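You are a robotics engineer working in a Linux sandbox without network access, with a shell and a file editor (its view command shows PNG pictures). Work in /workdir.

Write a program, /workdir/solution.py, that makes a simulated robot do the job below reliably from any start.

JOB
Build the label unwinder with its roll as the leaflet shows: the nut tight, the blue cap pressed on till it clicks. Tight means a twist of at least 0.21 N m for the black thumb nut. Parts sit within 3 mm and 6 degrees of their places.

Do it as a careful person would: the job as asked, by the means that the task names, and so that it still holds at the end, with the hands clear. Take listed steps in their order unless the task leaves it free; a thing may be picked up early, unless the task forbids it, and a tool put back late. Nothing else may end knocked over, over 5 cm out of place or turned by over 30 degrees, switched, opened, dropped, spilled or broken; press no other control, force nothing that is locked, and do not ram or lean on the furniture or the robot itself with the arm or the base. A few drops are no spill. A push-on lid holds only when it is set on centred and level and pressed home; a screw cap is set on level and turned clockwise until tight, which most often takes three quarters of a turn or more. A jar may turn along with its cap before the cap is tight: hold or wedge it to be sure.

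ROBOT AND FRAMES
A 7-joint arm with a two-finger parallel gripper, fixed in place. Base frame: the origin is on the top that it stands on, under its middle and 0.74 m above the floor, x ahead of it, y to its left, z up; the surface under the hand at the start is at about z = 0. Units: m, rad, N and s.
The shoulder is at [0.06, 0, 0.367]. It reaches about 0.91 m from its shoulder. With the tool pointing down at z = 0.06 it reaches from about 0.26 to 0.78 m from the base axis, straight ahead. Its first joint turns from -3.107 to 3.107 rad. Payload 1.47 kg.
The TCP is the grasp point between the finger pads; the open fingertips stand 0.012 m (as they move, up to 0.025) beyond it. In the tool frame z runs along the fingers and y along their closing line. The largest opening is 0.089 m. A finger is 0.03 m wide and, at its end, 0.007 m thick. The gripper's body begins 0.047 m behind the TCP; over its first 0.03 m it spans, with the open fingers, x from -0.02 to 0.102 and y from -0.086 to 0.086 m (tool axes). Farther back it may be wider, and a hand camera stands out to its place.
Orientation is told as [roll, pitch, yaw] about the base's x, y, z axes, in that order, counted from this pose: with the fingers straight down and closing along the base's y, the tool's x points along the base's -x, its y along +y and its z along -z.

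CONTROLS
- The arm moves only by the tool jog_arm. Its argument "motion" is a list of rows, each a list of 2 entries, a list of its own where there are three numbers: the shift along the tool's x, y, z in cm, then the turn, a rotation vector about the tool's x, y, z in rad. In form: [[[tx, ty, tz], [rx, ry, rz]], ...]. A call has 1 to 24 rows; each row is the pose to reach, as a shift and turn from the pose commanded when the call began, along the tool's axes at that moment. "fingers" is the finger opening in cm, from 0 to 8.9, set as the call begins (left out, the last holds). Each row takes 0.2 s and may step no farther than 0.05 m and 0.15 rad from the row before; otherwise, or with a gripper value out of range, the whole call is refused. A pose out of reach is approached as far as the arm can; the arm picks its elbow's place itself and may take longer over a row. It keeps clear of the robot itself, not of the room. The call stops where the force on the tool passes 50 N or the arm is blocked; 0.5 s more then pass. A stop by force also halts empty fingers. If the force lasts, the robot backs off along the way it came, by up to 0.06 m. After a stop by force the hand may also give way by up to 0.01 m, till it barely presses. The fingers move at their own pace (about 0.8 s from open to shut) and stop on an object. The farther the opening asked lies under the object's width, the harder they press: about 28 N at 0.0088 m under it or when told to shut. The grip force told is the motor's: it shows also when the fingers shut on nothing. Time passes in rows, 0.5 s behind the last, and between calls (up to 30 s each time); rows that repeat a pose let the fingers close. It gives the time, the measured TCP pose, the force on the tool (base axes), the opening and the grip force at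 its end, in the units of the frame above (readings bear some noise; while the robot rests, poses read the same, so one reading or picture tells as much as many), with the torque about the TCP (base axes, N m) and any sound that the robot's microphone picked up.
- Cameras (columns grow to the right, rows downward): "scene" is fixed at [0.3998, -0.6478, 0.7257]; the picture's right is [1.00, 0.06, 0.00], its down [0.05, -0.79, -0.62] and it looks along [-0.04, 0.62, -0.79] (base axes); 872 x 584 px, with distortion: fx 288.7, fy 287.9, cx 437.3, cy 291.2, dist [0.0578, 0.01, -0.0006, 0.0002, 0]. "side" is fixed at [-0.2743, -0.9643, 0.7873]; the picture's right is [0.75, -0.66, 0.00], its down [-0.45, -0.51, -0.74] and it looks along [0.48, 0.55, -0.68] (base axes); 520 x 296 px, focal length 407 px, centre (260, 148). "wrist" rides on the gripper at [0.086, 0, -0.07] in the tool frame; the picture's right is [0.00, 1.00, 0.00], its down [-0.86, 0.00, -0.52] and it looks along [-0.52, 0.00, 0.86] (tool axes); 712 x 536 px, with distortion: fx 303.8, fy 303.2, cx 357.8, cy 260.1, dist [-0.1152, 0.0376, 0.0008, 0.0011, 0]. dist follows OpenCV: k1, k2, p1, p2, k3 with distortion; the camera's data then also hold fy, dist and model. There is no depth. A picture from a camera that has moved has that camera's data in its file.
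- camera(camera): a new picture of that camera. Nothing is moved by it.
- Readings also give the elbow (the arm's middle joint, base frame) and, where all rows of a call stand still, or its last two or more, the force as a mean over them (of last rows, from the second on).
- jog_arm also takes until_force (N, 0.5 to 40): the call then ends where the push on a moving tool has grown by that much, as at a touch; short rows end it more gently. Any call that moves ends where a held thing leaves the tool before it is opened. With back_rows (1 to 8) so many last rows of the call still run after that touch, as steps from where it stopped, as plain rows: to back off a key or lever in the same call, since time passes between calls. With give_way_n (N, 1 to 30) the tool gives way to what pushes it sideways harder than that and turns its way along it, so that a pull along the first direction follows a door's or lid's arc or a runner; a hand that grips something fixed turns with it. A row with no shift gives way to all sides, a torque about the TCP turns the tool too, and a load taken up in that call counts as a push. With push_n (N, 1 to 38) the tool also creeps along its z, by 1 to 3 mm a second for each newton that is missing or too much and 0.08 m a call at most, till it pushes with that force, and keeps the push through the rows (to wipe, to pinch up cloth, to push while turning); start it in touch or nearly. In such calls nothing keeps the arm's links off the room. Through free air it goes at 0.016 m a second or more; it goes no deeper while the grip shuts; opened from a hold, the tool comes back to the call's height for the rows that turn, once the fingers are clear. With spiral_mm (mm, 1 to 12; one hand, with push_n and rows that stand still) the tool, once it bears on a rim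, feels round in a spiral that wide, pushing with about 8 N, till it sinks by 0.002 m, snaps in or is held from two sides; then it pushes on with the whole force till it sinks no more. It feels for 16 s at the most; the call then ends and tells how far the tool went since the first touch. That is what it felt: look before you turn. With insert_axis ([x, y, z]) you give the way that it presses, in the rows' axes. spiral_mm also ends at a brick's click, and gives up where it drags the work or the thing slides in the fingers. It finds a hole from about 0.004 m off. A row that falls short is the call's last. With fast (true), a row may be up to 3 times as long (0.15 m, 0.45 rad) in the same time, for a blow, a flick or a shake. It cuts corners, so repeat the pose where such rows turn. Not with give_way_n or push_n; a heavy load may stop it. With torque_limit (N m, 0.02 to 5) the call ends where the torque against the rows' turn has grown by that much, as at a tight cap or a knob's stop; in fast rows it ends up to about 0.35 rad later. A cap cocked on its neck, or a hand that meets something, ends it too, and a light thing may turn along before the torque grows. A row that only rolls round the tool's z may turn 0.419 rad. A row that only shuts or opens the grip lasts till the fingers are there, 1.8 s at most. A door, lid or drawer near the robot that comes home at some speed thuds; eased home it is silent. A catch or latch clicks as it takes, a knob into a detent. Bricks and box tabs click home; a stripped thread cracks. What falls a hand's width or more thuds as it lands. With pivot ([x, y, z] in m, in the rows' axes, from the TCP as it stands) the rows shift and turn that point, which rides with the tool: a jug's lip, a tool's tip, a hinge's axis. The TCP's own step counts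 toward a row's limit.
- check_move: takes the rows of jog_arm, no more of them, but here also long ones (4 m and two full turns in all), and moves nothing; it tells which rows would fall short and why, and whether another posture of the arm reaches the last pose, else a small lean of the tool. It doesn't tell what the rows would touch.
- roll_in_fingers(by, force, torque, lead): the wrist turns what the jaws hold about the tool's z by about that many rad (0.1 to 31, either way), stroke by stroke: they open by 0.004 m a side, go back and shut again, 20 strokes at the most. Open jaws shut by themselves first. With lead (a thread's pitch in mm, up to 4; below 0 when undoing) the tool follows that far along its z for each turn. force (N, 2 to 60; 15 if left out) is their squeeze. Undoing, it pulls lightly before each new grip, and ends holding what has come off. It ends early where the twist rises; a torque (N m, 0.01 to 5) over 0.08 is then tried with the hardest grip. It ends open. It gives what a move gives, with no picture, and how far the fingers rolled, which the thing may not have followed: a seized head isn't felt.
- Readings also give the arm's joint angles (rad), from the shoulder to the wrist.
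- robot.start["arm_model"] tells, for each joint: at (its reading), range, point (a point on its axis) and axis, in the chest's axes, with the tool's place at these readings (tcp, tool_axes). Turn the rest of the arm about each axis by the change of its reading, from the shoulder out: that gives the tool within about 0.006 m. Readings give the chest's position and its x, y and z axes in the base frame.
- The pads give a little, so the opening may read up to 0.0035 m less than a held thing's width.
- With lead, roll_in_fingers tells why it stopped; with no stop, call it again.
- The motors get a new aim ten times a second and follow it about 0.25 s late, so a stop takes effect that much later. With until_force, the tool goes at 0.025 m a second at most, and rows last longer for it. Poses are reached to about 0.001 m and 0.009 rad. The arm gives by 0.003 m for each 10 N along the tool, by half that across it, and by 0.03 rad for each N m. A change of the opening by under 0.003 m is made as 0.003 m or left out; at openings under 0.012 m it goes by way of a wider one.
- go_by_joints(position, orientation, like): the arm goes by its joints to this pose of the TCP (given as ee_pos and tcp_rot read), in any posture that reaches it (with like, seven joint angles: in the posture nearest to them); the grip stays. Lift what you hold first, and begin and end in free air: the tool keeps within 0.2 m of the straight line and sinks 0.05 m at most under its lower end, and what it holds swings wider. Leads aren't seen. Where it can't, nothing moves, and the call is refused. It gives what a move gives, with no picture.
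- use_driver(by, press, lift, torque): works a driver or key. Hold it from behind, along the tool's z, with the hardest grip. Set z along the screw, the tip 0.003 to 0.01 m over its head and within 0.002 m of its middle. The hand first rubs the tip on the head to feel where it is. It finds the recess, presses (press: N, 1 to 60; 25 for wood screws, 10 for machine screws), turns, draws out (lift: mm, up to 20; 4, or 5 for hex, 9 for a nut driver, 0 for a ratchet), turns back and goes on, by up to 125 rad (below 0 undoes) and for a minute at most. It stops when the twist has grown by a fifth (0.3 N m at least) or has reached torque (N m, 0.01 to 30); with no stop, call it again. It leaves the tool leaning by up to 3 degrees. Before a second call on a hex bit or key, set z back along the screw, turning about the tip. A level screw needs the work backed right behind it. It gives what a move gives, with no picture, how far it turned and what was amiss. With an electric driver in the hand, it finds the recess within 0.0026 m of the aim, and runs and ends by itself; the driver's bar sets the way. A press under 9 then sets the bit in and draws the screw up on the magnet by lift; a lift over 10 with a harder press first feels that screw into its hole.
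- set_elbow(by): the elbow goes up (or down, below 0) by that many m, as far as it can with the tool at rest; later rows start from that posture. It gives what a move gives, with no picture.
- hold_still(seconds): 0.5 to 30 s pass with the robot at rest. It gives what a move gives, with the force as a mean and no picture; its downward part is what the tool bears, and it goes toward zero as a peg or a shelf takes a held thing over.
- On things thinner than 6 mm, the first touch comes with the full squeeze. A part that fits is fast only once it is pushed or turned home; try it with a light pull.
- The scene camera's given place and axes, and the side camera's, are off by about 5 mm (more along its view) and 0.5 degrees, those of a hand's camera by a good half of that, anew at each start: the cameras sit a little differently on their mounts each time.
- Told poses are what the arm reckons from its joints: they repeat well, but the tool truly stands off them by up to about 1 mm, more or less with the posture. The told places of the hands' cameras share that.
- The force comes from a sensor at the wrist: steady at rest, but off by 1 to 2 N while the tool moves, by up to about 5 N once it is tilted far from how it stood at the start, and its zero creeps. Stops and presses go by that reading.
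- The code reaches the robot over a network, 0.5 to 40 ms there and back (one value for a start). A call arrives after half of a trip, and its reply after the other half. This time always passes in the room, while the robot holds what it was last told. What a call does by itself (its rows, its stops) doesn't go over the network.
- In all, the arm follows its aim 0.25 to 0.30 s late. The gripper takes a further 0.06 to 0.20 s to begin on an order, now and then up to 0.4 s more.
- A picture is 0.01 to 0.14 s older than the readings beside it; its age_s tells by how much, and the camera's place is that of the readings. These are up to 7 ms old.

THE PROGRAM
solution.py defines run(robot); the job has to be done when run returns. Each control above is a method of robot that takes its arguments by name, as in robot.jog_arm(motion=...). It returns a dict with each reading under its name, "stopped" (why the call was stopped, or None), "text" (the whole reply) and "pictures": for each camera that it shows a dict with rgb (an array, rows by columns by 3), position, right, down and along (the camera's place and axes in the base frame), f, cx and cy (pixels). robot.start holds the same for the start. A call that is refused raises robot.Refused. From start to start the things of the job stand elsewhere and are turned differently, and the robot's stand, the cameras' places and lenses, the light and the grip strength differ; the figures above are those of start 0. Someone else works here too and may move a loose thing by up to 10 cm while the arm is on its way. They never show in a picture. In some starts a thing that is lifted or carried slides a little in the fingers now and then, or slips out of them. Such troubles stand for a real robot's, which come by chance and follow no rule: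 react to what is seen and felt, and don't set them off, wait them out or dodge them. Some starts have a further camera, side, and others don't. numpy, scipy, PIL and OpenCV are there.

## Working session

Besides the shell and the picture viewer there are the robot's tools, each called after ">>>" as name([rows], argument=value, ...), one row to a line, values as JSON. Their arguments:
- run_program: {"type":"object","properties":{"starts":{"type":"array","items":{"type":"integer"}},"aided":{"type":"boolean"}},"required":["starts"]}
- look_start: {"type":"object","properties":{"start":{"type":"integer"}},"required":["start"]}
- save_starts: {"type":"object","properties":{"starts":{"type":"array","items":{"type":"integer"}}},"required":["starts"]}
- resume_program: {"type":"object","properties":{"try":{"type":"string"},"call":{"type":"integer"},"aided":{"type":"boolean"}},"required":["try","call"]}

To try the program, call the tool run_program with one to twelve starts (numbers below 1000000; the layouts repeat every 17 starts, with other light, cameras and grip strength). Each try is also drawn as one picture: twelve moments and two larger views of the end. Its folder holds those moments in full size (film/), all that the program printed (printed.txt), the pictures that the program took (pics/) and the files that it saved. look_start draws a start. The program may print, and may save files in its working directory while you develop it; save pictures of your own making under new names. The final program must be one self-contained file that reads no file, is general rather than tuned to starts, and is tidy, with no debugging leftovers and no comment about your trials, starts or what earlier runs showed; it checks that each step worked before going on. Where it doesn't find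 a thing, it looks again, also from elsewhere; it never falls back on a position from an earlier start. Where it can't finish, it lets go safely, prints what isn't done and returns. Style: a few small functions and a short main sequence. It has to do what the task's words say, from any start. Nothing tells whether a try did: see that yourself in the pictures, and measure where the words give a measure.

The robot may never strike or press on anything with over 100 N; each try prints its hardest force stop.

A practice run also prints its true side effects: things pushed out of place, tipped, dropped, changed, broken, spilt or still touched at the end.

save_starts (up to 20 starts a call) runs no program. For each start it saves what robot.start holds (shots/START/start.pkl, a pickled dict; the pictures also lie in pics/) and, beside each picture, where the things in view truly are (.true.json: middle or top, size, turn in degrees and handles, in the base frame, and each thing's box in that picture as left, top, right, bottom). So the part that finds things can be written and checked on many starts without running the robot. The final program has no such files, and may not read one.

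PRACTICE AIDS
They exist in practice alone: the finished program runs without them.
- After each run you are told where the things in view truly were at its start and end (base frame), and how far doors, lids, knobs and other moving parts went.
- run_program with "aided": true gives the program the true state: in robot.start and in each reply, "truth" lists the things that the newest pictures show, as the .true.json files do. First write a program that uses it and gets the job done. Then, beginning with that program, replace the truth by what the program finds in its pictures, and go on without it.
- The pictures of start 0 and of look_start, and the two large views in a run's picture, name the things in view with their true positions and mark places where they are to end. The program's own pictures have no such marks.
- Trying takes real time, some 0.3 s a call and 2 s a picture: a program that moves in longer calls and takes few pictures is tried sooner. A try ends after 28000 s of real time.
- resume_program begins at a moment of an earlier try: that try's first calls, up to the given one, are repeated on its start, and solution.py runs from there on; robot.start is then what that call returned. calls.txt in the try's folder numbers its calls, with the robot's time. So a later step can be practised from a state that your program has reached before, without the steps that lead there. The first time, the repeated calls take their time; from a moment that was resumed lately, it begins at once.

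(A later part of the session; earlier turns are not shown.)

>>> run_program(starts=[76,77,78,79,80,81,82,83,84,85,87,88])

```text
start 76: the program ran to its end; ended at 461 s after 202 calls; force stops 0; side effects: none; picture: runs/031_start76/film.png
truly, at the start (base frame, m): unwinder base middle [0.177, -0.276, 0.055], turned 32.0 degrees; green bush middle [0.14, -0.45, 0.006], turned 126.0 degrees; grey platter middle [0.388, -0.105, 0.014], turned 57.0 degrees; narrow label roll middle [0.383, -0.626, 0.02], turned 18.0 degrees; orange flange middle [0.368, -0.315, 0.013], turned 16.0 degrees; red brake ring middle [0.32, -0.435, 0.005], turned -99.0 degrees; guide spool middle [0.356, -0.542, 0.026], turned -143.0 degrees; black thumb nut middle [0.384, -0.415, 0.015], turned 41.0 degrees; blue end cap middle [0.215, -0.497, 0.009], turned -93.0 degrees
truly, at the end (base frame, m): unwinder base middle [0.177, -0.276, 0.055], turned 32.0 degrees; green bush middle [0.147, -0.295, 0.02], turned 147.0 degrees; grey platter middle [0.148, -0.294, 0.04], turned 41.0 degrees; narrow label roll middle [0.148, -0.294, 0.05], turned 23.0 degrees; orange flange middle [0.148, -0.295, 0.075], turned 0.0 degrees; red brake ring middle [0.148, -0.294, 0.093], turned -132.0 degrees; guide spool middle [0.241, -0.237, 0.048], turned -129.0 degrees; black thumb nut middle [0.147, -0.295, 0.112], turned 20.0 degrees; blue end cap middle [0.24, -0.236, 0.084], turned -75.0 degrees; green bottle middle [0.27, -0.01, 0.044], turned 35.0 degrees; pink bottle middle [0.2, -0.01, 0.044], turned -40.0 degrees; orange bottle middle [0.27, 0.06, 0.044], turned 10.0 degrees; green bottle middle [0.2, 0.06, 0.044], turned -65.0 degrees; purple bottle middle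 [0.34, 0.06, 0.044], turned 85.0 degrees; unwinder leaflet middle [0.596, -0.286, 0.133], turned -94.0 degrees
The nut bears a twist of 0.31 N m.
The cap has clicked.
The unwinder is built.

start 77: the program ran to its end; ended at 731 s after 351 calls; force stops 0; side effects: none; picture: runs/031_start77/film.png
truly, at the start (base frame, m): unwinder base middle [0.275, -0.46, 0.055], turned -78.0 degrees; green bush middle [0.394, -0.364, 0.006], turned -94.0 degrees; grey platter middle [0.327, -0.271, 0.014], turned -98.0 degrees; narrow label roll middle [0.269, -0.699, 0.02], turned 92.0 degrees; orange flange middle [0.121, -0.436, 0.013], turned -85.0 degrees; red brake ring middle [0.084, -0.359, 0.005], turned 175.0 degrees; guide spool middle [0.372, -0.695, 0.026], turned -140.0 degrees; black thumb nut middle [0.405, -0.456, 0.015], turned 28.0 degrees; blue end cap middle [0.151, -0.598, 0.009], turned -121.0 degrees; purple bottle middle [0.34, -0.04, 0.044], turned 85.0 degrees; green bottle middle [0.27, -0.11, 0.044], turned 35.0 degrees; orange bottle middle [0.27, -0.04, 0.044], turned 10.0 degrees; pink bottle middle [0.34, 0.03, 0.044], turned 60.0 degrees; pink bottle middle [0.2, -0.11, 0.044], turned -40.0 degrees; purple bottle middle [0.27, 0.03, 0.044], turned -15.0 degrees; green bottle middle [0.2, -0.04, 0.044], turned -65.0 degrees
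truly, at the end (base frame, m): unwinder base middle [0.275, -0.46, 0.055], turned -78.0 degrees; green bush middle [0.268, -0.426, 0.02], turned -24.0 degrees; grey platter middle [0.268, -0.426, 0.04], turned -52.0 degrees; narrow label roll middle [0.267, -0.426, 0.05], turned -142.0 degrees; orange flange middle [0.267, -0.426, 0.075], turned 2.0 degrees; red brake ring middle [0.268, -0.425, 0.093], turned -90.0 degrees; guide spool middle [0.291, -0.533, 0.048], turned 18.0 degrees; black thumb nut middle [0.268, -0.426, 0.112], turned 84.0 degrees; blue end cap middle [0.291, -0.533, 0.084], turned -86.0 degrees; unwinder leaflet middle [0.593, -0.435, 0.133], turned -85.0 degrees
Trouble with the red brake ring: the fingers hold nothing.
The nut bears a twist of 0.36 N m.
Trouble with the blue end cap: the fingers hold nothing.
The cap has clicked.
The unwinder is built.

start 78: the program ran to its end; ended at 484 s after 211 calls; force stops 0; side effects: none; picture: runs/031_start78/film.png
truly, at the start (base frame, m): unwinder base middle [0.3, -0.332, 0.055], turned -74.0 degrees; green bush middle [0.446, -0.344, 0.006], turned -107.0 degrees; grey platter middle [0.487, -0.137, 0.014], turned 16.0 degrees; narrow label roll middle [0.267, -0.519, 0.02], turned -33.0 degrees; orange flange middle [0.091, -0.318, 0.013], turned -93.0 degrees; red brake ring middle [0.3, -0.623, 0.005], turned -108.0 degrees; guide spool middle [0.363, -0.177, 0.026], turned 7.0 degrees; black thumb nut middle [0.136, -0.459, 0.015], turned 126.0 degrees; blue end cap middle [0.436, -0.409, 0.009], turned -174.0 degrees; purple bottle middle [0.34, 0.06, 0.044], turned 85.0 degrees; pink bottle middle [0.34, 0.13, 0.044], turned 60.0 degrees; green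 bottle middle [0.27, -0.01, 0.044], turned 35.0 degrees; orange bottle middle [0.27, 0.06, 0.044], turned 10.0 degrees; purple bottle middle [0.27, 0.13, 0.044], turned -15.0 degrees; pink bottle middle [0.2, -0.01, 0.044], turned -40.0 degrees; green bottle middle [0.2, 0.06, 0.044], turned -65.0 degrees
truly, at the end (base frame, m): unwinder base middle [0.299, -0.332, 0.055], turned -74.0 degrees; green bush middle [0.29, -0.299, 0.02], turned 62.0 degrees; grey platter middle [0.29, -0.299, 0.04], turned 31.0 degrees; narrow label roll middle [0.29, -0.299, 0.05], turned 51.0 degrees; orange flange middle [0.29, -0.298, 0.075], turned 7.0 degrees; red brake ring middle [0.29, -0.299, 0.093], turned -26.0 degrees; guide spool middle [0.32, -0.404, 0.048], turned 66.0 degrees; black thumb nut middle [0.29, -0.299, 0.112], turned -161.0 degrees; blue end cap middle [0.321, -0.404, 0.084], turned -80.0 degrees; unwinder leaflet middle [0.605, -0.424, 0.133], turned -92.0 degrees
Trouble with the green bush: it is not where it was seen.
The nut bears a twist of 0.31 N m.
The cap has clicked.
The unwinder is built.

start 79: the program ran to its end; ended at 550 s after 257 calls; force stops 0; side effects: none; picture: runs/031_start79/film.png
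truly, at the start (base frame, m): unwinder base middle [0.211, -0.357, 0.055], turned -18.0 degrees; green bush middle [0.396, -0.1, 0.006], turned -166.0 degrees; grey platter middle [0.251, -0.176, 0.014], turned 138.0 degrees; narrow label roll middle [0.09, -0.65, 0.02], turned -92.0 degrees; orange flange middle [0.419, -0.342, 0.013], turned -62.0 degrees; red brake ring middle [0.27, -0.546, 0.005], turned 157.0 degrees; guide spool middle [0.338, -0.574, 0.026], turned 140.0 degrees; black thumb nut middle [0.273, -0.488, 0.015], turned -48.0 degrees; blue end cap middle [0.25, -0.605, 0.009], turned -145.0 degrees
truly, at the end (base frame, m): unwinder base middle [0.211, -0.356, 0.055], turned -18.0 degrees; green bush middle [0.178, -0.346, 0.02], turned 120.0 degrees; grey platter middle [0.178, -0.346, 0.04], turned 74.0 degrees; narrow label roll middle [0.178, -0.346, 0.05], turned -111.0 degrees; orange flange middle [0.178, -0.345, 0.075], turned -95.0 degrees; red brake ring middle [0.178, -0.345, 0.093], turned 119.0 degrees; guide spool middle [0.282, -0.38, 0.048], turned 93.0 degrees; black thumb nut middle [0.177, -0.346, 0.112], turned -103.0 degrees; blue end cap middle [0.282, -0.38, 0.084], turned -177.0 degrees; unwinder leaflet middle [0.615, -0.359, 0.133], turned -90.0 degrees
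Trouble with the orange flange: the fingers hold nothing.
Trouble with the orange flange: the fingers hold nothing.
Trouble with the red brake ring: the fingers hold nothing.
The nut bears a twist of 0.30 N m.
The cap has clicked.
The unwinder is built.

start 80: the program ran to its end; ended at 477 s after 210 calls; force stops 0; side effects: none; picture: runs/031_start80/film.png
truly, at the start (base frame, m): unwinder base middle [0.26, 0.3, 0.055], turned -90.0 degrees; green bush middle [0.137, 0.277, 0.006], turned -61.0 degrees; grey platter middle [0.253, 0.508, 0.014], turned 169.0 degrees; narrow label roll middle [0.123, 0.35, 0.02], turned -148.0 degrees; orange flange middle [0.417, 0.216, 0.013], turned -113.0 degrees; red brake ring middle [0.427, 0.096, 0.005], turned 172.0 degrees; guide spool middle [0.325, 0.144, 0.026], turned 41.0 degrees; black thumb nut middle [0.228, 0.148, 0.015], turned -148.0 degrees; blue end cap middle [0.424, 0.376, 0.009], turned -149.0 degrees; unwinder leaflet middle [0.595, 0.345, 0.133], turned -89.0 degrees
truly, at the end (base frame, m): unwinder base middle [0.26, 0.3, 0.055], turned -90.0 degrees; green bush middle [0.259, 0.335, 0.02], turned -160.0 degrees; grey platter middle [0.259, 0.335, 0.04], turned 91.0 degrees; narrow label roll middle [0.259, 0.335, 0.05], turned 138.0 degrees; orange flange middle [0.259, 0.335, 0.075], turned -165.0 degrees; red brake ring middle [0.26, 0.335, 0.093], turned -157.0 degrees; guide spool middle [0.259, 0.225, 0.048], turned 10.0 degrees; black thumb nut middle [0.259, 0.335, 0.112], turned -180.0 degrees; blue end cap middle [0.26, 0.225, 0.084], turned 127.0 degrees; unwinder leaflet middle [0.595, 0.345, 0.133], turned -89.0 degrees
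Trouble with the grey platter: the fingers hold nothing.
The nut bears a twist of 0.32 N m.
The cap has clicked.
The unwinder is built.

start 81: the program ran to its end; ended at 531 s after 238 calls; force stops 0; side effects: none; picture: runs/031_start81/film.png
truly, at the start (base frame, m): unwinder base middle [0.489, 0.102, 0.055], turned -134.0 degrees; green bush middle [0.351, 0.116, 0.006], turned 19.0 degrees; grey platter middle [0.706, 0.158, 0.014], turned 75.0 degrees; narrow label roll middle [0.237, 0.18, 0.02], turned -77.0 degrees; orange flange middle [0.592, -0.004, 0.013], turned 176.0 degrees; red brake ring middle [0.256, 0.021, 0.005], turned 153.0 degrees; guide spool middle [0.443, 0.207, 0.026], turned 124.0 degrees; black thumb nut middle [0.407, -0.113, 0.015], turned -165.0 degrees; blue end cap middle [0.356, 0.011, 0.009], turned 138.0 degrees
truly, at the end (base frame, m): unwinder base middle [0.489, 0.102, 0.055], turned -134.0 degrees; green bush middle [0.513, 0.127, 0.02], turned -31.0 degrees; grey platter middle [0.513, 0.127, 0.04], turned 24.0 degrees; narrow label roll middle [0.513, 0.128, 0.05], turned -158.0 degrees; orange flange middle [0.513, 0.127, 0.075], turned 106.0 degrees; red brake ring middle [0.514, 0.127, 0.093], turned 96.0 degrees; guide spool middle [0.438, 0.047, 0.048], turned -17.0 degrees; black thumb nut middle [0.514, 0.127, 0.112], turned 120.0 degrees; blue end cap middle [0.438, 0.047, 0.084], turned 111.0 degrees; unwinder leaflet middle [0.696, -0.152, 0.133], turned -137.0 degrees
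The nut bears a twist of 0.31 N m.
The cap has clicked.
The unwinder is built.

start 82: the program ran to its end; ended at 478 s after 211 calls; force stops 0; side effects: none; picture: runs/031_start82/film.png
truly, at the start (base frame, m): unwinder base middle [0.4, 0.24, 0.055], turned 180.0 degrees; green bush middle [0.513, 0.046, 0.006], turned -39.0 degrees; grey platter middle [0.599, 0.179, 0.014], turned 130.0 degrees; narrow label roll middle [0.209, 0.277, 0.02], turned 160.0 degrees; orange flange middle [0.442, 0.404, 0.013], turned -49.0 degrees; red brake ring middle [0.428, 0.128, 0.005], turned 69.0 degrees; guide spool middle [0.352, 0.365, 0.026], turned -68.0 degrees; black thumb nut middle [0.389, 0.071, 0.015], turned -51.0 degrees; blue end cap middle [0.327, 0.081, 0.009], turned 52.0 degrees; pink bottle middle [0.74, 0.3, 0.044], turned -130.0 degrees; green bottle middle [0.74, 0.23, 0.044], turned -55.0 degrees; unwinder leaflet middle [0.408, -0.099, 0.133], turned 175.0 degrees; green bottle middle [0.81, 0.3, 0.044], turned -155.0 degrees; orange bottle middle [0.81, 0.23, 0.044], turned -80.0 degrees
truly, at the end (base frame, m): unwinder base middle [0.4, 0.24, 0.055], turned -180.0 degrees; green bush middle [0.435, 0.24, 0.02], turned -53.0 degrees; grey platter middle [0.435, 0.24, 0.04], turned -164.0 degrees; narrow label roll middle [0.435, 0.24, 0.05], turned -178.0 degrees; orange flange middle [0.435, 0.24, 0.075], turned -12.0 degrees; red brake ring middle [0.435, 0.239, 0.093], turned 117.0 degrees; guide spool middle [0.325, 0.239, 0.048], turned -25.0 degrees; black thumb nut middle [0.435, 0.24, 0.112], turned -72.0 degrees; blue end cap middle [0.325, 0.24, 0.084], turned 95.0 degrees; unwinder leaflet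 middle [0.408, -0.099, 0.133], turned 175.0 degrees
The nut bears a twist of 0.32 N m.
The cap has clicked.
The unwinder is built.

start 83: the program ran to its end; ended at 523 s after 223 calls; force stops 0; side effects: none; picture: runs/031_start83/film.png
truly, at the start (base frame, m): unwinder base middle [0.153, 0.422, 0.055], turned 73.0 degrees; green bush middle [0.184, 0.588, 0.006], turned 180.0 degrees; grey platter middle [0.374, 0.599, 0.014], turned 62.0 degrees; narrow label roll middle [0.276, 0.15, 0.02], turned -75.0 degrees; orange flange middle [0.297, 0.454, 0.013], turned -88.0 degrees; red brake ring middle [0.433, 0.242, 0.005], turned -160.0 degrees; guide spool middle [0.369, 0.378, 0.026], turned -95.0 degrees; black thumb nut middle [0.198, 0.101, 0.015], turned 73.0 degrees; blue end cap middle [0.408, 0.309, 0.009], turned -109.0 degrees; unwinder leaflet middle [0.59, 0.362, 0.133], turned -85.0 degrees
truly, at the end (base frame, m): unwinder base middle [0.153, 0.421, 0.055], turned 73.0 degrees; green bush middle [0.143, 0.388, 0.02], turned -90.0 degrees; grey platter middle [0.143, 0.388, 0.04], turned 164.0 degrees; narrow label roll middle [0.143, 0.388, 0.05], turned 38.0 degrees; orange flange middle [0.143, 0.388, 0.075], turned 15.0 degrees; red brake ring middle [0.143, 0.387, 0.093], turned -152.0 degrees; guide spool middle [0.175, 0.493, 0.048], turned 17.0 degrees; black thumb nut middle [0.143, 0.388, 0.112], turned -177.0 degrees; blue end cap middle [0.175, 0.493, 0.084], turned -23.0 degrees; pink bottle middle [0.2, 0.74, 0.044], turned -40.0 degrees; green bottle middle [0.27, 0.74, 0.044], turned 35.0 degrees; green bottle middle [0.2, 0.81, 0.044], turned -65.0 degrees; orange bottle middle [0.27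, 0.81, 0.044], turned 10.0 degrees; purple bottle middle [0.34, 0.81, 0.044], turned 85.0 degrees
The nut bears a twist of 0.40 N m.
The cap has clicked.
The unwinder is built.

start 84: the program ran to its end; ended at 552 s after 241 calls; force stops 0; side effects: none; picture: runs/031_start84/film.png
truly, at the start (base frame, m): unwinder base middle [0.187, -0.487, 0.055], turned -38.0 degrees; green bush middle [0.178, -0.262, 0.006], turned -120.0 degrees; grey platter middle [0.419, -0.252, 0.014], turned -73.0 degrees; narrow label roll middle [0.184, -0.697, 0.02], turned -116.0 degrees; orange flange middle [0.372, -0.38, 0.013], turned 15.0 degrees; red brake ring middle [0.424, -0.489, 0.005], turned 9.0 degrees; guide spool middle [0.217, -0.774, 0.026], turned 154.0 degrees; black thumb nut middle [0.353, -0.5, 0.015], turned -28.0 degrees; blue end cap middle [0.351, -0.648, 0.009], turned -151.0 degrees; green bottle middle [0.27, -0.16, 0.044], turned 35.0 degrees; purple bottle middle [0.34, -0.09, 0.044], turned 85.0 degrees; orange bottle middle [0.27, -0.09, 0.044], turned 10.0 degrees; pink bottle middle [0.2, -0.16, 0.044], turned -40.0 degrees; pink bottle middle [0.34, -0.02, 0.044], turned 60.0 degrees; green bottle middle [0.2, -0.09, 0.044], turned -65.0 degrees; purple bottle middle [0.27, -0.02, 0.044], turned -15.0 degrees
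truly, at the end (base frame, m): unwinder base middle [0.186, -0.487, 0.055], turned -38.0 degrees; green bush middle [0.159, -0.466, 0.02], turned 179.0 degrees; grey platter middle [0.159, -0.465, 0.04], turned -134.0 degrees; narrow label roll middle [0.159, -0.465, 0.05], turned -166.0 degrees; orange flange middle [0.159, -0.466, 0.075], turned -64.0 degrees; red brake ring middle [0.159, -0.465, 0.093], turned -62.0 degrees; guide spool middle [0.245, -0.534, 0.048], turned -112.0 degrees; black thumb nut middle [0.159, -0.465, 0.112], turned -136.0 degrees; blue end cap middle [0.245, -0.534, 0.084], turned -121.0 degrees; unwinder leaflet middle [0.604, -0.464, 0.133], turned -89.0 degrees
The nut bears a twist of 0.31 N m.
The cap has clicked.
The unwinder is built.

start 85: the program ran to its end; ended at 489 s after 210 calls; force stops 0; side effects: none; picture: runs/031_start85/film.png
truly, at the start (base frame, m): unwinder base middle [0.26, -0.45, 0.055], turned -90.0 degrees; green bush middle [0.429, -0.527, 0.006], turned -171.0 degrees; grey platter middle [0.256, -0.212, 0.014], turned 70.0 degrees; narrow label roll middle [0.354, -0.608, 0.02], turned -87.0 degrees; orange flange middle [0.094, -0.392, 0.013], turned -77.0 degrees; red brake ring middle [0.448, -0.693, 0.005], turned 156.0 degrees; guide spool middle [0.158, -0.675, 0.026], turned -83.0 degrees; black thumb nut middle [0.402, -0.366, 0.015], turned 85.0 degrees; blue end cap middle [0.404, -0.421, 0.009], turned 110.0 degrees; green bottle middle [0.27, -0.11, 0.044], turned 35.0 degrees; purple bottle middle [0.34, -0.04, 0.044], turned 85.0 degrees; orange bottle middle [0.27, -0.04, 0.044], turned 10.0 degrees; pink bottle middle [0.2, -0.11, 0.044], turned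 -40.0 degrees; pink bottle middle [0.34, 0.03, 0.044], turned 60.0 degrees; unwinder leaflet middle [0.582, -0.374, 0.133], turned -88.0 degrees; green bottle middle [0.2, -0.04, 0.044], turned -65.0 degrees
truly, at the end (base frame, m): unwinder base middle [0.26, -0.45, 0.055], turned -90.0 degrees; green bush middle [0.26, -0.415, 0.02], turned -28.0 degrees; grey platter middle [0.26, -0.415, 0.04], turned 105.0 degrees; narrow label roll middle [0.26, -0.415, 0.05], turned -36.0 degrees; orange flange middle [0.26, -0.415, 0.075], turned -4.0 degrees; red brake ring middle [0.26, -0.415, 0.093], turned 119.0 degrees; guide spool middle [0.261, -0.525, 0.048], turned -2.0 degrees; black thumb nut middle [0.26, -0.415, 0.112], turned 122.0 degrees; blue end cap middle [0.26, -0.525, 0.084], turned -162.0 degrees; unwinder leaflet middle [0.582, -0.374, 0.133], turned -88.0 degrees
The nut bears a twist of 0.30 N m.
The cap has clicked.
The unwinder is built.

start 87: the program ran to its end; ended at 496 s after 201 calls; force stops 0; side effects: none; picture: runs/031_start87/film.png
truly, at the start (base frame, m): unwinder base middle [0.482, 0.081, 0.055], turned 35.0 degrees; green bush middle [0.583, 0.269, 0.006], turned 126.0 degrees; grey platter middle [0.682, 0.156, 0.014], turned -119.0 degrees; narrow label roll middle [0.328, -0.02, 0.02], turned 45.0 degrees; orange flange middle [0.547, -0.061, 0.013], turned 131.0 degrees; red brake ring middle [0.299, 0.221, 0.005], turned 10.0 degrees; guide spool middle [0.376, -0.093, 0.026], turned -97.0 degrees; black thumb nut middle [0.415, -0.179, 0.015], turned -167.0 degrees; blue end cap middle [0.353, 0.132, 0.009], turned 178.0 degrees; unwinder leaflet middle [0.701, -0.134, 0.133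], turned -135.0 degrees
truly, at the end (base frame, m): unwinder base middle [0.482, 0.081, 0.055], turned 35.0 degrees; green bush middle [0.453, 0.061, 0.02], turned 62.0 degrees; grey platter middle [0.453, 0.061, 0.04], turned -176.0 degrees; narrow label roll middle [0.453, 0.061, 0.05], turned 7.0 degrees; orange flange middle [0.453, 0.061, 0.075], turned -25.0 degrees; red brake ring middle [0.453, 0.061, 0.093], turned -79.0 degrees; guide spool middle [0.544, 0.124, 0.048], turned -134.0 degrees; black thumb nut middle [0.453, 0.061, 0.112], turned -165.0 degrees; blue end cap middle [0.543, 0.124, 0.084], turned 101.0 degrees; unwinder leaflet middle [0.701, -0.134, 0.133], turned -135.0 degrees; green bottle middle [0.714, 0.332, 0.044], turned -10.0 degrees; pink bottle middle [0.665, 0.382, 0.044], turned -85.0 degrees; orange bottle middle [0.764, 0.382, 0.044], turned -35.0 degrees; purple bottle middle [0.813, 0.332, 0.044], turned 40.0 degrees; green bottle middle [0.714, 0.431, 0.044], turned -110.0 degrees
The nut bears a twist of 0.35 N m.
The cap has clicked.
The unwinder is built.

start 88: the program ran to its end; ended at 553 s after 248 calls; force stops 0; side effects: none; picture: runs/031_start88/film.png
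truly, at the start (base frame, m): unwinder base middle [0.4, 0.14, 0.055], turned 180.0 degrees; green bush middle [0.58, 0.19, 0.006], turned 44.0 degrees; grey platter middle [0.588, 0.044, 0.014], turned 9.0 degrees; narrow label roll middle [0.163, 0.102, 0.02], turned -6.0 degrees; orange flange middle [0.433, 0.297, 0.013], turned 13.0 degrees; red brake ring middle [0.254, 0.096, 0.005], turned -88.0 degrees; guide spool middle [0.281, 0.303, 0.026], turned -11.0 degrees; black thumb nut middle [0.239, -0.031, 0.015], turned -66.0 degrees; blue end cap middle [0.326, 0.243, 0.009], turned -175.0 degrees
truly, at the end (base frame, m): unwinder base middle [0.4, 0.14, 0.055], turned 180.0 degrees; green bush middle [0.435, 0.14, 0.02], turned 111.0 degrees; grey platter middle [0.435, 0.14, 0.04], turned 93.0 degrees; narrow label roll middle [0.436, 0.14, 0.05], turned 45.0 degrees; orange flange middle [0.435, 0.14, 0.075], turned 64.0 degrees; red brake ring middle [0.435, 0.14, 0.093], turned -60.0 degrees; guide spool middle [0.326, 0.14, 0.048], turned 13.0 degrees; black thumb nut middle [0.435, 0.14, 0.112], turned -37.0 degrees; blue end cap middle [0.325, 0.14, 0.084], turned -169.0 degrees; unwinder leaflet middle [0.391, -0.197, 0.133], turned -180.0 degrees
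The nut bears a twist of 0.37 N m.
The cap has clicked.
The unwinder is built.
```

```bash
cd /workdir; ls; wc -l src/*.py; cat mk; cat lg; cat lk
```

```text
__pycache__
dev
lg
lk
mk
pics
runs
shots
solution.py
src
src_v1
src_v2
src_v3
src_v4
src_v5
start0
  200 src/a_head.py
  189 src/b_vision.py
  126 src/c_fit.py
  193 src/d_arm.py
  258 src/e_bench.py
  467 src/f_job.py
 1433 total
#!/bin/bash
cd /workdir; cat src/[a-z]_*.py > solution.py
[ "$1" = final ] || cat dev/debug.py >> solution.py
[ "$1" = drop ] && { cat dev/drop.py; echo "SEED = ${2:-0}; LOW = ${3:-0.05}; DROP = (${4:-BUSH, PLATTER, ROLL, FLANGE, RING, NUT, SPOOL, CAP},)"; } >> solution.py
python3 -m py_compile solution.py; wc -l solution.py
#!/bin/bash
# compact log view: lg RUN [from-call] [to-call]
f=/workdir/runs/$1/log.txt; [ -f $f ] || f=$(ls -d /workdir/runs/$1* | head -1)/log.txt
awk -v a=${2:-0} -v b=${3:-99999} '/^  #/{n=substr($1,2)+0} n>=a&&n<=b' $f | sed -E "s/'motion'/m/; s/jog_a //; s/ Tz=-?0\.0[0-9]?//; s/ q=\[[^]]*\]//; s/, /,/g; s/  +/ /g; s/\([0-9.]+s\)//; s/'//g; s/fit_outline/fit/; s/tilt 0.0 //; s/([0-9]\.[0-9]{4})[0-9]+/\1/g" | cut -c1-${W:-220}
#!/bin/bash
# key lines only
W=400 ./lg "$@" | grep -v "^ fit \|go_by.*[0-9] *$\|spot_lying\|spot_standing\| pic \|fingers: 8.9\|find_on_post.*None" | sed -E 's/ F=\[[^]]*\]//; s/ g=[0-9.]+//; s/ t=[0-9.]+//; s/the force on the tool.*//; s/truth \[\] //; s/until_force/uf/; s/out of reach,approached as far as the arm can//' | cut -c1-${W:-140}
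```

```bash
cd /workdir; cat src/a_head.py src/b_vision.py
```

```text
"""Builds the label unwinder: bush, platter, roll, flange, brake ring and thumb nut go on the
tall spindle, guide spool and end cap on the short post.

Parts are found by colour and footprint, measured by fitting their outlines to the hand camera's
pictures, and threaded on under force control. Every step is checked and tried again if it failed.
Lengths are in m; a pose is a 4 x 4 matrix in the robot's base frame.
"""
from contextlib import suppress
from dataclasses import dataclass
from functools import lru_cache, partial
from itertools import product
from typing import NamedTuple

import cv2
import numpy as np
from scipy import ndimage
from scipy.spatial.transform import Rotation


class Trouble(Exception):
    """A step did not work."""


class Refusal(Trouble):
    """The robot refused a call, and nothing moved."""


# ---------------------------------------------------------------- the things of the job

@dataclass(frozen=True)
class Post:
    offset: float       # from the plate's middle, along its length
    radius: float
    top: float


@dataclass(frozen=True)
class Part:
    name: str
    colour: str
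    shape: tuple        # coaxial cylinders (radius, from, to), from the part's foot up
    bores: tuple        # radius of the hole in its foot and in its top
    width: float        # across, where the fingers take it
    tips: float         # height of the fingertips over its foot when it is held
    post: Post
    seat: float         # height of its foot over the bench when it is in place
    squeeze: float = 0.01   # how far under its width the fingers are told to go

    @property
    def radius(self):
        return max(r for r, _, _ in self.shape)

    @property
    def height(self):
        return self.shape[-1][2]

    @property
    def reversible(self):
        return self.shape[0][0] == self.shape[-1][0] and self.bores[0] == self.bores[1]


PLATE = np.array([0.2, 0.12, 0.014])
PLATE_ROUNDING = 0.003
SPINDLE = Post(-0.035, 0.004, 0.110)
SHORT_POST = Post(0.075, 0.003, 0.085)
POSTS = (SPINDLE, SHORT_POST)
COLLAR = (0.008, 0.014, 0.022)

BUSH = Part("green bush", "green", ((0.012, 0, 0.012),), (0.0042, 0.0042), 0.024, 0.002, SPINDLE, 0.014)
PLATTER = Part("grey platter", "light", ((0.0455, 0, 0.0025), (0.012, 0.0025, 0.027)),
               (0.0042, 0.0042), 0.024, 0.0055, SPINDLE, 0.026)
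ROLL = Part("label roll", "light", ((0.0293, 0, 0.040),), (0.014, 0.014), 0.058, 0.018, SPINDLE, 0.029, 0.007)
FLANGE = Part("orange flange", "orange", ((0.012, 0, 0.008), (0.04, 0.008, 0.012), (0.015, 0.012, 0.026)),
              (0.0042, 0.0042), 0.030, 0.0145, SPINDLE, 0.0617)
RING = Part("red brake ring", "red", ((0.015, 0, 0.010),), (0.0042, 0.0042), 0.030, 0.002, SPINDLE, 0.0877, 0.007)
NUT = Part("black thumb nut", "dark", ((0.0118, 0, 0.018), (0.0158, 0.018, 0.0275), (0.013, 0.0275, 0.029)),
           (0.004, 0), 0.031, 0.008, SPINDLE, 0.0972)
SPOOL = Part("guide spool", "light", ((0.013, 0, 0.003), (0.010, 0.003, 0.049), (0.013, 0.049, 0.052)),
             (0.0032, 0.0032), 0.020, 0.005, SHORT_POST, 0.022)
CAP = Part("blue end cap", "blue", ((0.009, 0, 0.0138), (0.007, 0.0138, 0.0168)),
           (0.003, 0), 0.018, 0.003, SHORT_POST, 0.075)
PARTS = (BUSH, PLATTER, ROLL, FLANGE, RING, NUT, SPOOL, CAP)
TIGHT = 0.21        # N m
TRIES = 6           # for each part


# ---------------------------------------------------------------- geometry

UP = np.array([0.0, 0.0, 1.0])
TOOL_DOWN = np.diag([-1.0, 1.0, -1.0])


def make_pose(position, axes=np.eye(3)):
    pose = np.eye(4)
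    pose[:3, :3], pose[:3, 3] = axes, position
    return pose


def turn(vector):
    return Rotation.from_rotvec(vector).as_matrix()


def apply(pose, points):
    return np.asarray(points) @ pose[:3, :3].T + pose[:3, 3]


def shifted(pose, by):
    return make_pose(pose[:3, 3] + by, pose[:3, :3])


def tool_pose(position, yaw, lean=0.0):
    """Fingers down, turned by yaw; a positive lean lowers the camera's side."""
    return make_pose(position, turn(yaw * UP) @ turn([0, -lean, 0]) @ TOOL_DOWN)


def tilted(position, heading, tilt):
    """A part's pose with its axis tipped towards a heading."""
    return make_pose(position, turn(heading * UP) @ turn([0, tilt, 0]))


def end_for_end(pose, part):
    return pose @ tilted(part.height * UP, 0, np.pi)


def tipping(axis):
    """The least turn that brings the vertical on to an axis."""
    return Rotation.align_vectors([axis], [UP])[0].as_matrix()


def wrap(angle):
    return (angle + np.pi) % (2 * np.pi) - np.pi


def circle(radius, z, count):
    angle = np.linspace(0, 2 * np.pi, count, endpoint=False)
    return np.c_[radius * np.cos(angle), radius * np.sin(angle), np.full(count, z)]


def fingertip_reach(opening):
    """How far the fingertips stand beyond the TCP; they swing on links."""
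    return float(np.interp(opening, [0, 0.018, 0.031, 0.045, 0.058, 0.07, 0.089],
                           [0.0246, 0.0253, 0.025, 0.0238, 0.0218, 0.0188, 0.0125]))


def finger_boxes(opening):
    """Boxes (low corner, high corner) in the tool frame that hold the fingers and their links."""
    y, z = opening / 2, fingertip_reach(opening)
    one_side = (([-0.015, y, z - 0.02], [0.015, y + 0.008, z]),
                ([-0.016, y, z - 0.045], [0.016, y + 0.018, z - 0.02]),
                ([-0.02, y + 0.002, z - 0.058], [0.02, y + 0.03, z - 0.04]),
                ([-0.02, 0.02, -0.07], [0.02, max(y + 0.042, 0.062), z - 0.055]))
    return [np.array(box) * [1, side, 1] for box in one_side for side in (1, -1)]


def yaw_of(pose):
    return np.arctan2(-pose[0, 1], pose[1, 1])


def turn_between(start, goal):
    """The rotation vector, in the base frame, from one pose's axes to another's."""
    return Rotation.from_matrix(goal[:3, :3] @ start[:3, :3].T).as_rotvec()


def apart(one, other):
    """How far two poses differ, with turns counted at a hand's length."""
    return max(np.linalg.norm((one - other)[:3, 3]), 0.07 * np.linalg.norm(turn_between(one, other)))


def wrist_of(pose):
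    return pose[:3, 3] - 0.2 * pose[:3, 2]


def lean_of(pose):
    return np.arctan2(-pose[2, 0], -pose[2, 2])


def raised(pose, height):
    """A tool pose drawn back to a height, half upwards and half along the fingers."""
    way = UP - pose[:3, 2]
    return shifted(pose, way * (height - pose[2, 3]) / way[2])


def box_points(box, spacing):
    """Points all over a box, which is given by two opposite corners."""
    ticks = [np.linspace(a, b, int(abs(b - a) / spacing) + 2) for a, b in np.transpose(box)]
    return np.array(list(product(*ticks)))


def box_distance(points, low, high):
    return np.maximum(low - points, points - high).max(-1)


def shape_distance(shape, points):
    """How far points lie outside a stack of cylinders; negative inside."""
    across, z = np.hypot(points[..., 0], points[..., 1]), points[..., 2]
    return np.min([np.maximum(across - r, np.maximum(low - z, z - high)) for r, low, high in shape], 0)


def shape_points(shape):
    return np.vstack([circle(r, z, 16) for r, low, high in shape for z in (low, high)])


# ---------------------------------------------------------------- pictures

MOUNT_SPREAD = np.array([0.003, 0.003, 0.003, 0.005, 0.005, 0.005])
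FEATURES = np.array([[1, 0, -1], [-1, 2, -1], [1 / 3, 1 / 3, 1 / 3]], np.float32)
EDGE = 1.5              # the least step in colour per pixel that counts as an edge


def colour_features(rgb):
    """Warmth, greenness and brightness of each pixel, as logarithms."""
    return np.log(cv2.GaussianBlur(rgb.astype(np.float32), (0, 0), 0.8) + 4) @ FEATURES.T


def wood_in(features, expected=None):
    """The features of the bench's wood: the common colour near the expected one, or else the warmest common one."""
    lit = features[features[..., 2] > min(3.3, np.median(features[..., 2]))]
    wood = np.median(lit[np.argsort(-lit[:, 0])[len(lit) // 25:len(lit) // 8]], 0) if expected is None else expected
    for _ in range(2):
        near = lit[np.abs(lit[:, :2] - wood[:2]).max(1) < 0.2]
        wood = np.median(near, 0) if len(near) > 2000 else wood
    return wood


def colour_masks(relative):
    """The pixels of each colour, told from their features relative to the wood's."""
    warm, green, bright = np.moveaxis(relative, 2, 0)
    neutral = (warm < -0.24) & (warm > -1.05) & (np.abs(green + 0.08) < 0.28)
    ground = (warm > -0.24) & (warm < 0.36) & (np.abs(green) < 0.2)
    shade = ndimage.uniform_filter(np.minimum(bright, 0) * ground, 61) / (ndimage.uniform_filter(1.0 * ground, 61) + 0.05)
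    return {"ground": ground,
            "green": green > 0.4,
            "red": (green < -0.38) & (warm > -0.08),
            "orange": ((warm > 0.36) | (warm > 0.1) & (green < -0.2)) & (green > -0.62),
            "blue": (warm < -0.95) & (green > -0.6) & (green < 0.4),
            "light": neutral & (bright > shade - 0.45),
            "dark": neutral & (bright < -0.35),
            "plate": neutral & (warm < -0.45) & (bright < 0.15)}


def camera_pose(picture):
    axes = np.column_stack([picture[k] for k in ("right", "down", "along")])
    return make_pose(picture["position"], Rotation.from_matrix(axes).as_matrix())


class View:
    """A picture with its camera. The hand camera rides on a seat on the tool; mount holds that seat's small errors."""

    def __init__(self, picture, tool=None, opening=None, seat=None, mount=np.zeros(6), wood=None):
        self.told = camera_pose(picture) if tool is None else tool @ seat
        self.focal = np.array([picture["f"], picture.get("fy", picture["f"])])
        self.centre = np.array([picture["cx"], picture["cy"]])
        self.dist = picture.get("dist", np.zeros(5))
        self.mount, self.tool, self.opening = mount, tool, opening
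        self.image = cv2.GaussianBlur(picture["rgb"].astype(np.float32), (0, 0), 0.7)
        features = colour_features(picture["rgb"])
        self.wood = wood_in(features, wood)
        self.masks = colour_masks(features - self.wood)
        self.masks["picture"] = np.ones(self.image.shape[:2], bool)
        self.masks["seen"] = self.masks["picture"] if tool is None else ~self.hand_mask()

    @property
    def pose(self):
        return self.told @ make_pose(self.mount[:3], turn(self.mount[3:]))

    def project(self, points):
        local = apply(np.linalg.inv(self.pose), points)
        x, y = (local[..., k] / np.maximum(local[..., 2], 1e-4) for k in (0, 1))
        k1, k2, p1, p2, k3 = self.dist
        r2 = np.minimum(x * x + y * y, 4)
        radial = 1 + r2 * (k1 + r2 * (k2 + r2 * k3))
        bent = np.stack([x * radial + 2 * p1 * x * y + p2 * (r2 + 2 * x * x),
                         y * radial + 2 * p2 * x * y + p1 * (r2 + 2 * y * y)], -1)
        return np.where(local[..., 2:] > 0.01, bent * self.focal + self.centre, -1e3)

    def hull_mask(self, point_sets, grow=0):
        """The pixels covered by some convex bodies, each given by points."""
        mask = np.zeros(self.image.shape[:2], np.uint8)
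        for points in point_sets:
            pixels = self.project(points)
            if np.abs(pixels).max() < 5e3 and pixels.min() > -1e3:
                cv2.fillConvexPoly(mask, cv2.convexHull(np.round(pixels).astype(np.int32)), 1)
        return cv2.dilate(mask, np.ones((2 * grow + 1,) * 2, np.uint8)) > 0

    def hand_mask(self):
        corners = [apply(self.tool, list(product(*box.T))) for box in finger_boxes(self.opening)]
        mask = self.hull_mask(corners, grow=9)
        mask[int(0.86 * len(mask)):] = True
        return mask

    def shows(self, points):
        """Which points lie in the picture and not behind the hand."""
        pixels = self.project(points)
        if self.tool is None:
            return self.sample("seen", pixels)
        local = apply(np.linalg.inv(self.tool), points)
        between = (np.abs(local[..., 1]) < self.opening / 2 - 0.0005) & (local[..., 2] > -0.02)
        return self.sample("seen", pixels) | between & self.sample("picture", pixels)

    def sample(self, mask, pixels):
        """A mask's values at some pixels; False outside the picture."""
        mask = self.masks[mask] if isinstance(mask, str) else mask
        column, row = np.moveaxis(np.round(np.clip(pixels, -9, 1e4)).astype(int), -1, 0)
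        inside = (column >= 0) & (column < mask.shape[1]) & (row >= 0) & (row < mask.shape[0])
        return inside & mask[row * inside, column * inside]


# ---------------------------------------------------------------- finding things on the bench

CELL = 0.003


class Floor:
    """A square of the bench seen from above, put together from several views; ground gives its height."""

    def __init__(self, views, middle, half, ground=None):
        steps = np.arange(-half, half, CELL)
        self.cells = np.stack(np.meshgrid(middle[0] + steps, middle[1] + steps, [0.0], indexing="ij"), -1)[:, :, 0]
        if ground:
            self.cells[..., 2] = ground(self.cells)
        self.views, self.pixels = views, {}

    def at(self, view, mask, z):
        key = (view, round(z / 0.006))
        if key not in self.pixels:
            self.pixels[key] = view.project(self.cells + 0.006 * key[1] * UP).astype(np.float32)
        return view.sample(mask, self.pixels[key])

    def evidence(self, colour, low, high):
        """Per cell: the share of views where that span of heights has the colour, and where the ground shows."""
        seen, full, clear = np.zeros((3, *self.cells.shape[:2]), np.float32)
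        for view in self.views:
            both = self.at(view, "seen", low) & self.at(view, "seen", high)
            seen += both
            full += both & self.at(view, colour, low) & self.at(view, colour, high)
            clear += both & (self.at(view, "ground", low) | self.at(view, "ground", high))
        return full / np.maximum(seen, 1), np.minimum(1, 1.5 * clear / np.maximum(seen, 1))

    def best(self, colour, low, high, footprints, taken=False, refuted=()):
        """Score, place and index of the footprint that is best filled with the colour and ringed by ground.

        Cells that are taken count as ground, and places near those that were refuted are left out.
        """
        full, clear = self.evidence(colour, low, high)
        full, clear = np.where(taken, 0, full), np.where(taken, 1, clear)
        untried = np.all([np.linalg.norm((self.cells - place)[..., :2], axis=2) > 0.025 for place in refuted], 0)
        found = []
        for index, depth in enumerate(footprints):
            inner, ring = (k.astype(np.float32) for k in (depth > 0.001, (depth < -0.002) & (depth > -0.008)))
            filled, ringed = (cv2.filter2D(shares, -1, kernel / kernel.sum(), borderType=cv2.BORDER_CONSTANT)
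                              for shares, kernel in ((full, inner), (clear, ring)))
            score = cv2.GaussianBlur(filled * ringed, (0, 0), 0.6) * untried
            cell = np.unravel_index(score.argmax(), score.shape)
            found.append((float(score[cell]), self.cells[cell], index))
        return max(found, key=lambda f: f[0])


def kernel_cells(half):
    steps = CELL * np.arange(-int(half / CELL) - 4, int(half / CELL) + 5)
    return np.stack(np.meshgrid(steps, steps, indexing="ij"), -1)


def disc(radius):
    """A footprint: how deep inside it each cell lies."""
    return radius - np.linalg.norm(kernel_cells(radius), axis=-1)


def rectangle(size, yaw):
    local = kernel_cells(np.hypot(*size) / 2) @ turn(yaw * UP)[:2, :2]
    return (np.array(size) / 2 - np.abs(local)).min(-1)


def spot_standing(floor, part, taken, refuted=()):
    """Score and rough place of a part that stands on the ground."""
    widest = [c for c in part.shape if c[0] == part.radius]
    return floor.best(part.colour, widest[0][1], widest[-1][2], [disc(part.radius)], taken, refuted)[:2]


def spot_lying(floor, part, taken, refuted=()):
    footprints = [rectangle((part.height, 2 * part.radius), yaw) for yaw in np.arange(0, np.pi, np.pi / 8)]
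    return floor.best(part.colour, part.radius, part.radius, footprints, taken, refuted)[:2]


def spot_plate(floor, refuted=()):
    """Score and rough pose of the base plate, up to half a turn."""
    yaws = np.arange(0, np.pi, np.pi / 45)
    footprints = [rectangle(PLATE[:2], yaw) for yaw in yaws]
    score, place, index = floor.best("plate", 0.008, PLATE[2], footprints, refuted=refuted)
    return score, tilted(place, yaws[index], 0)
```

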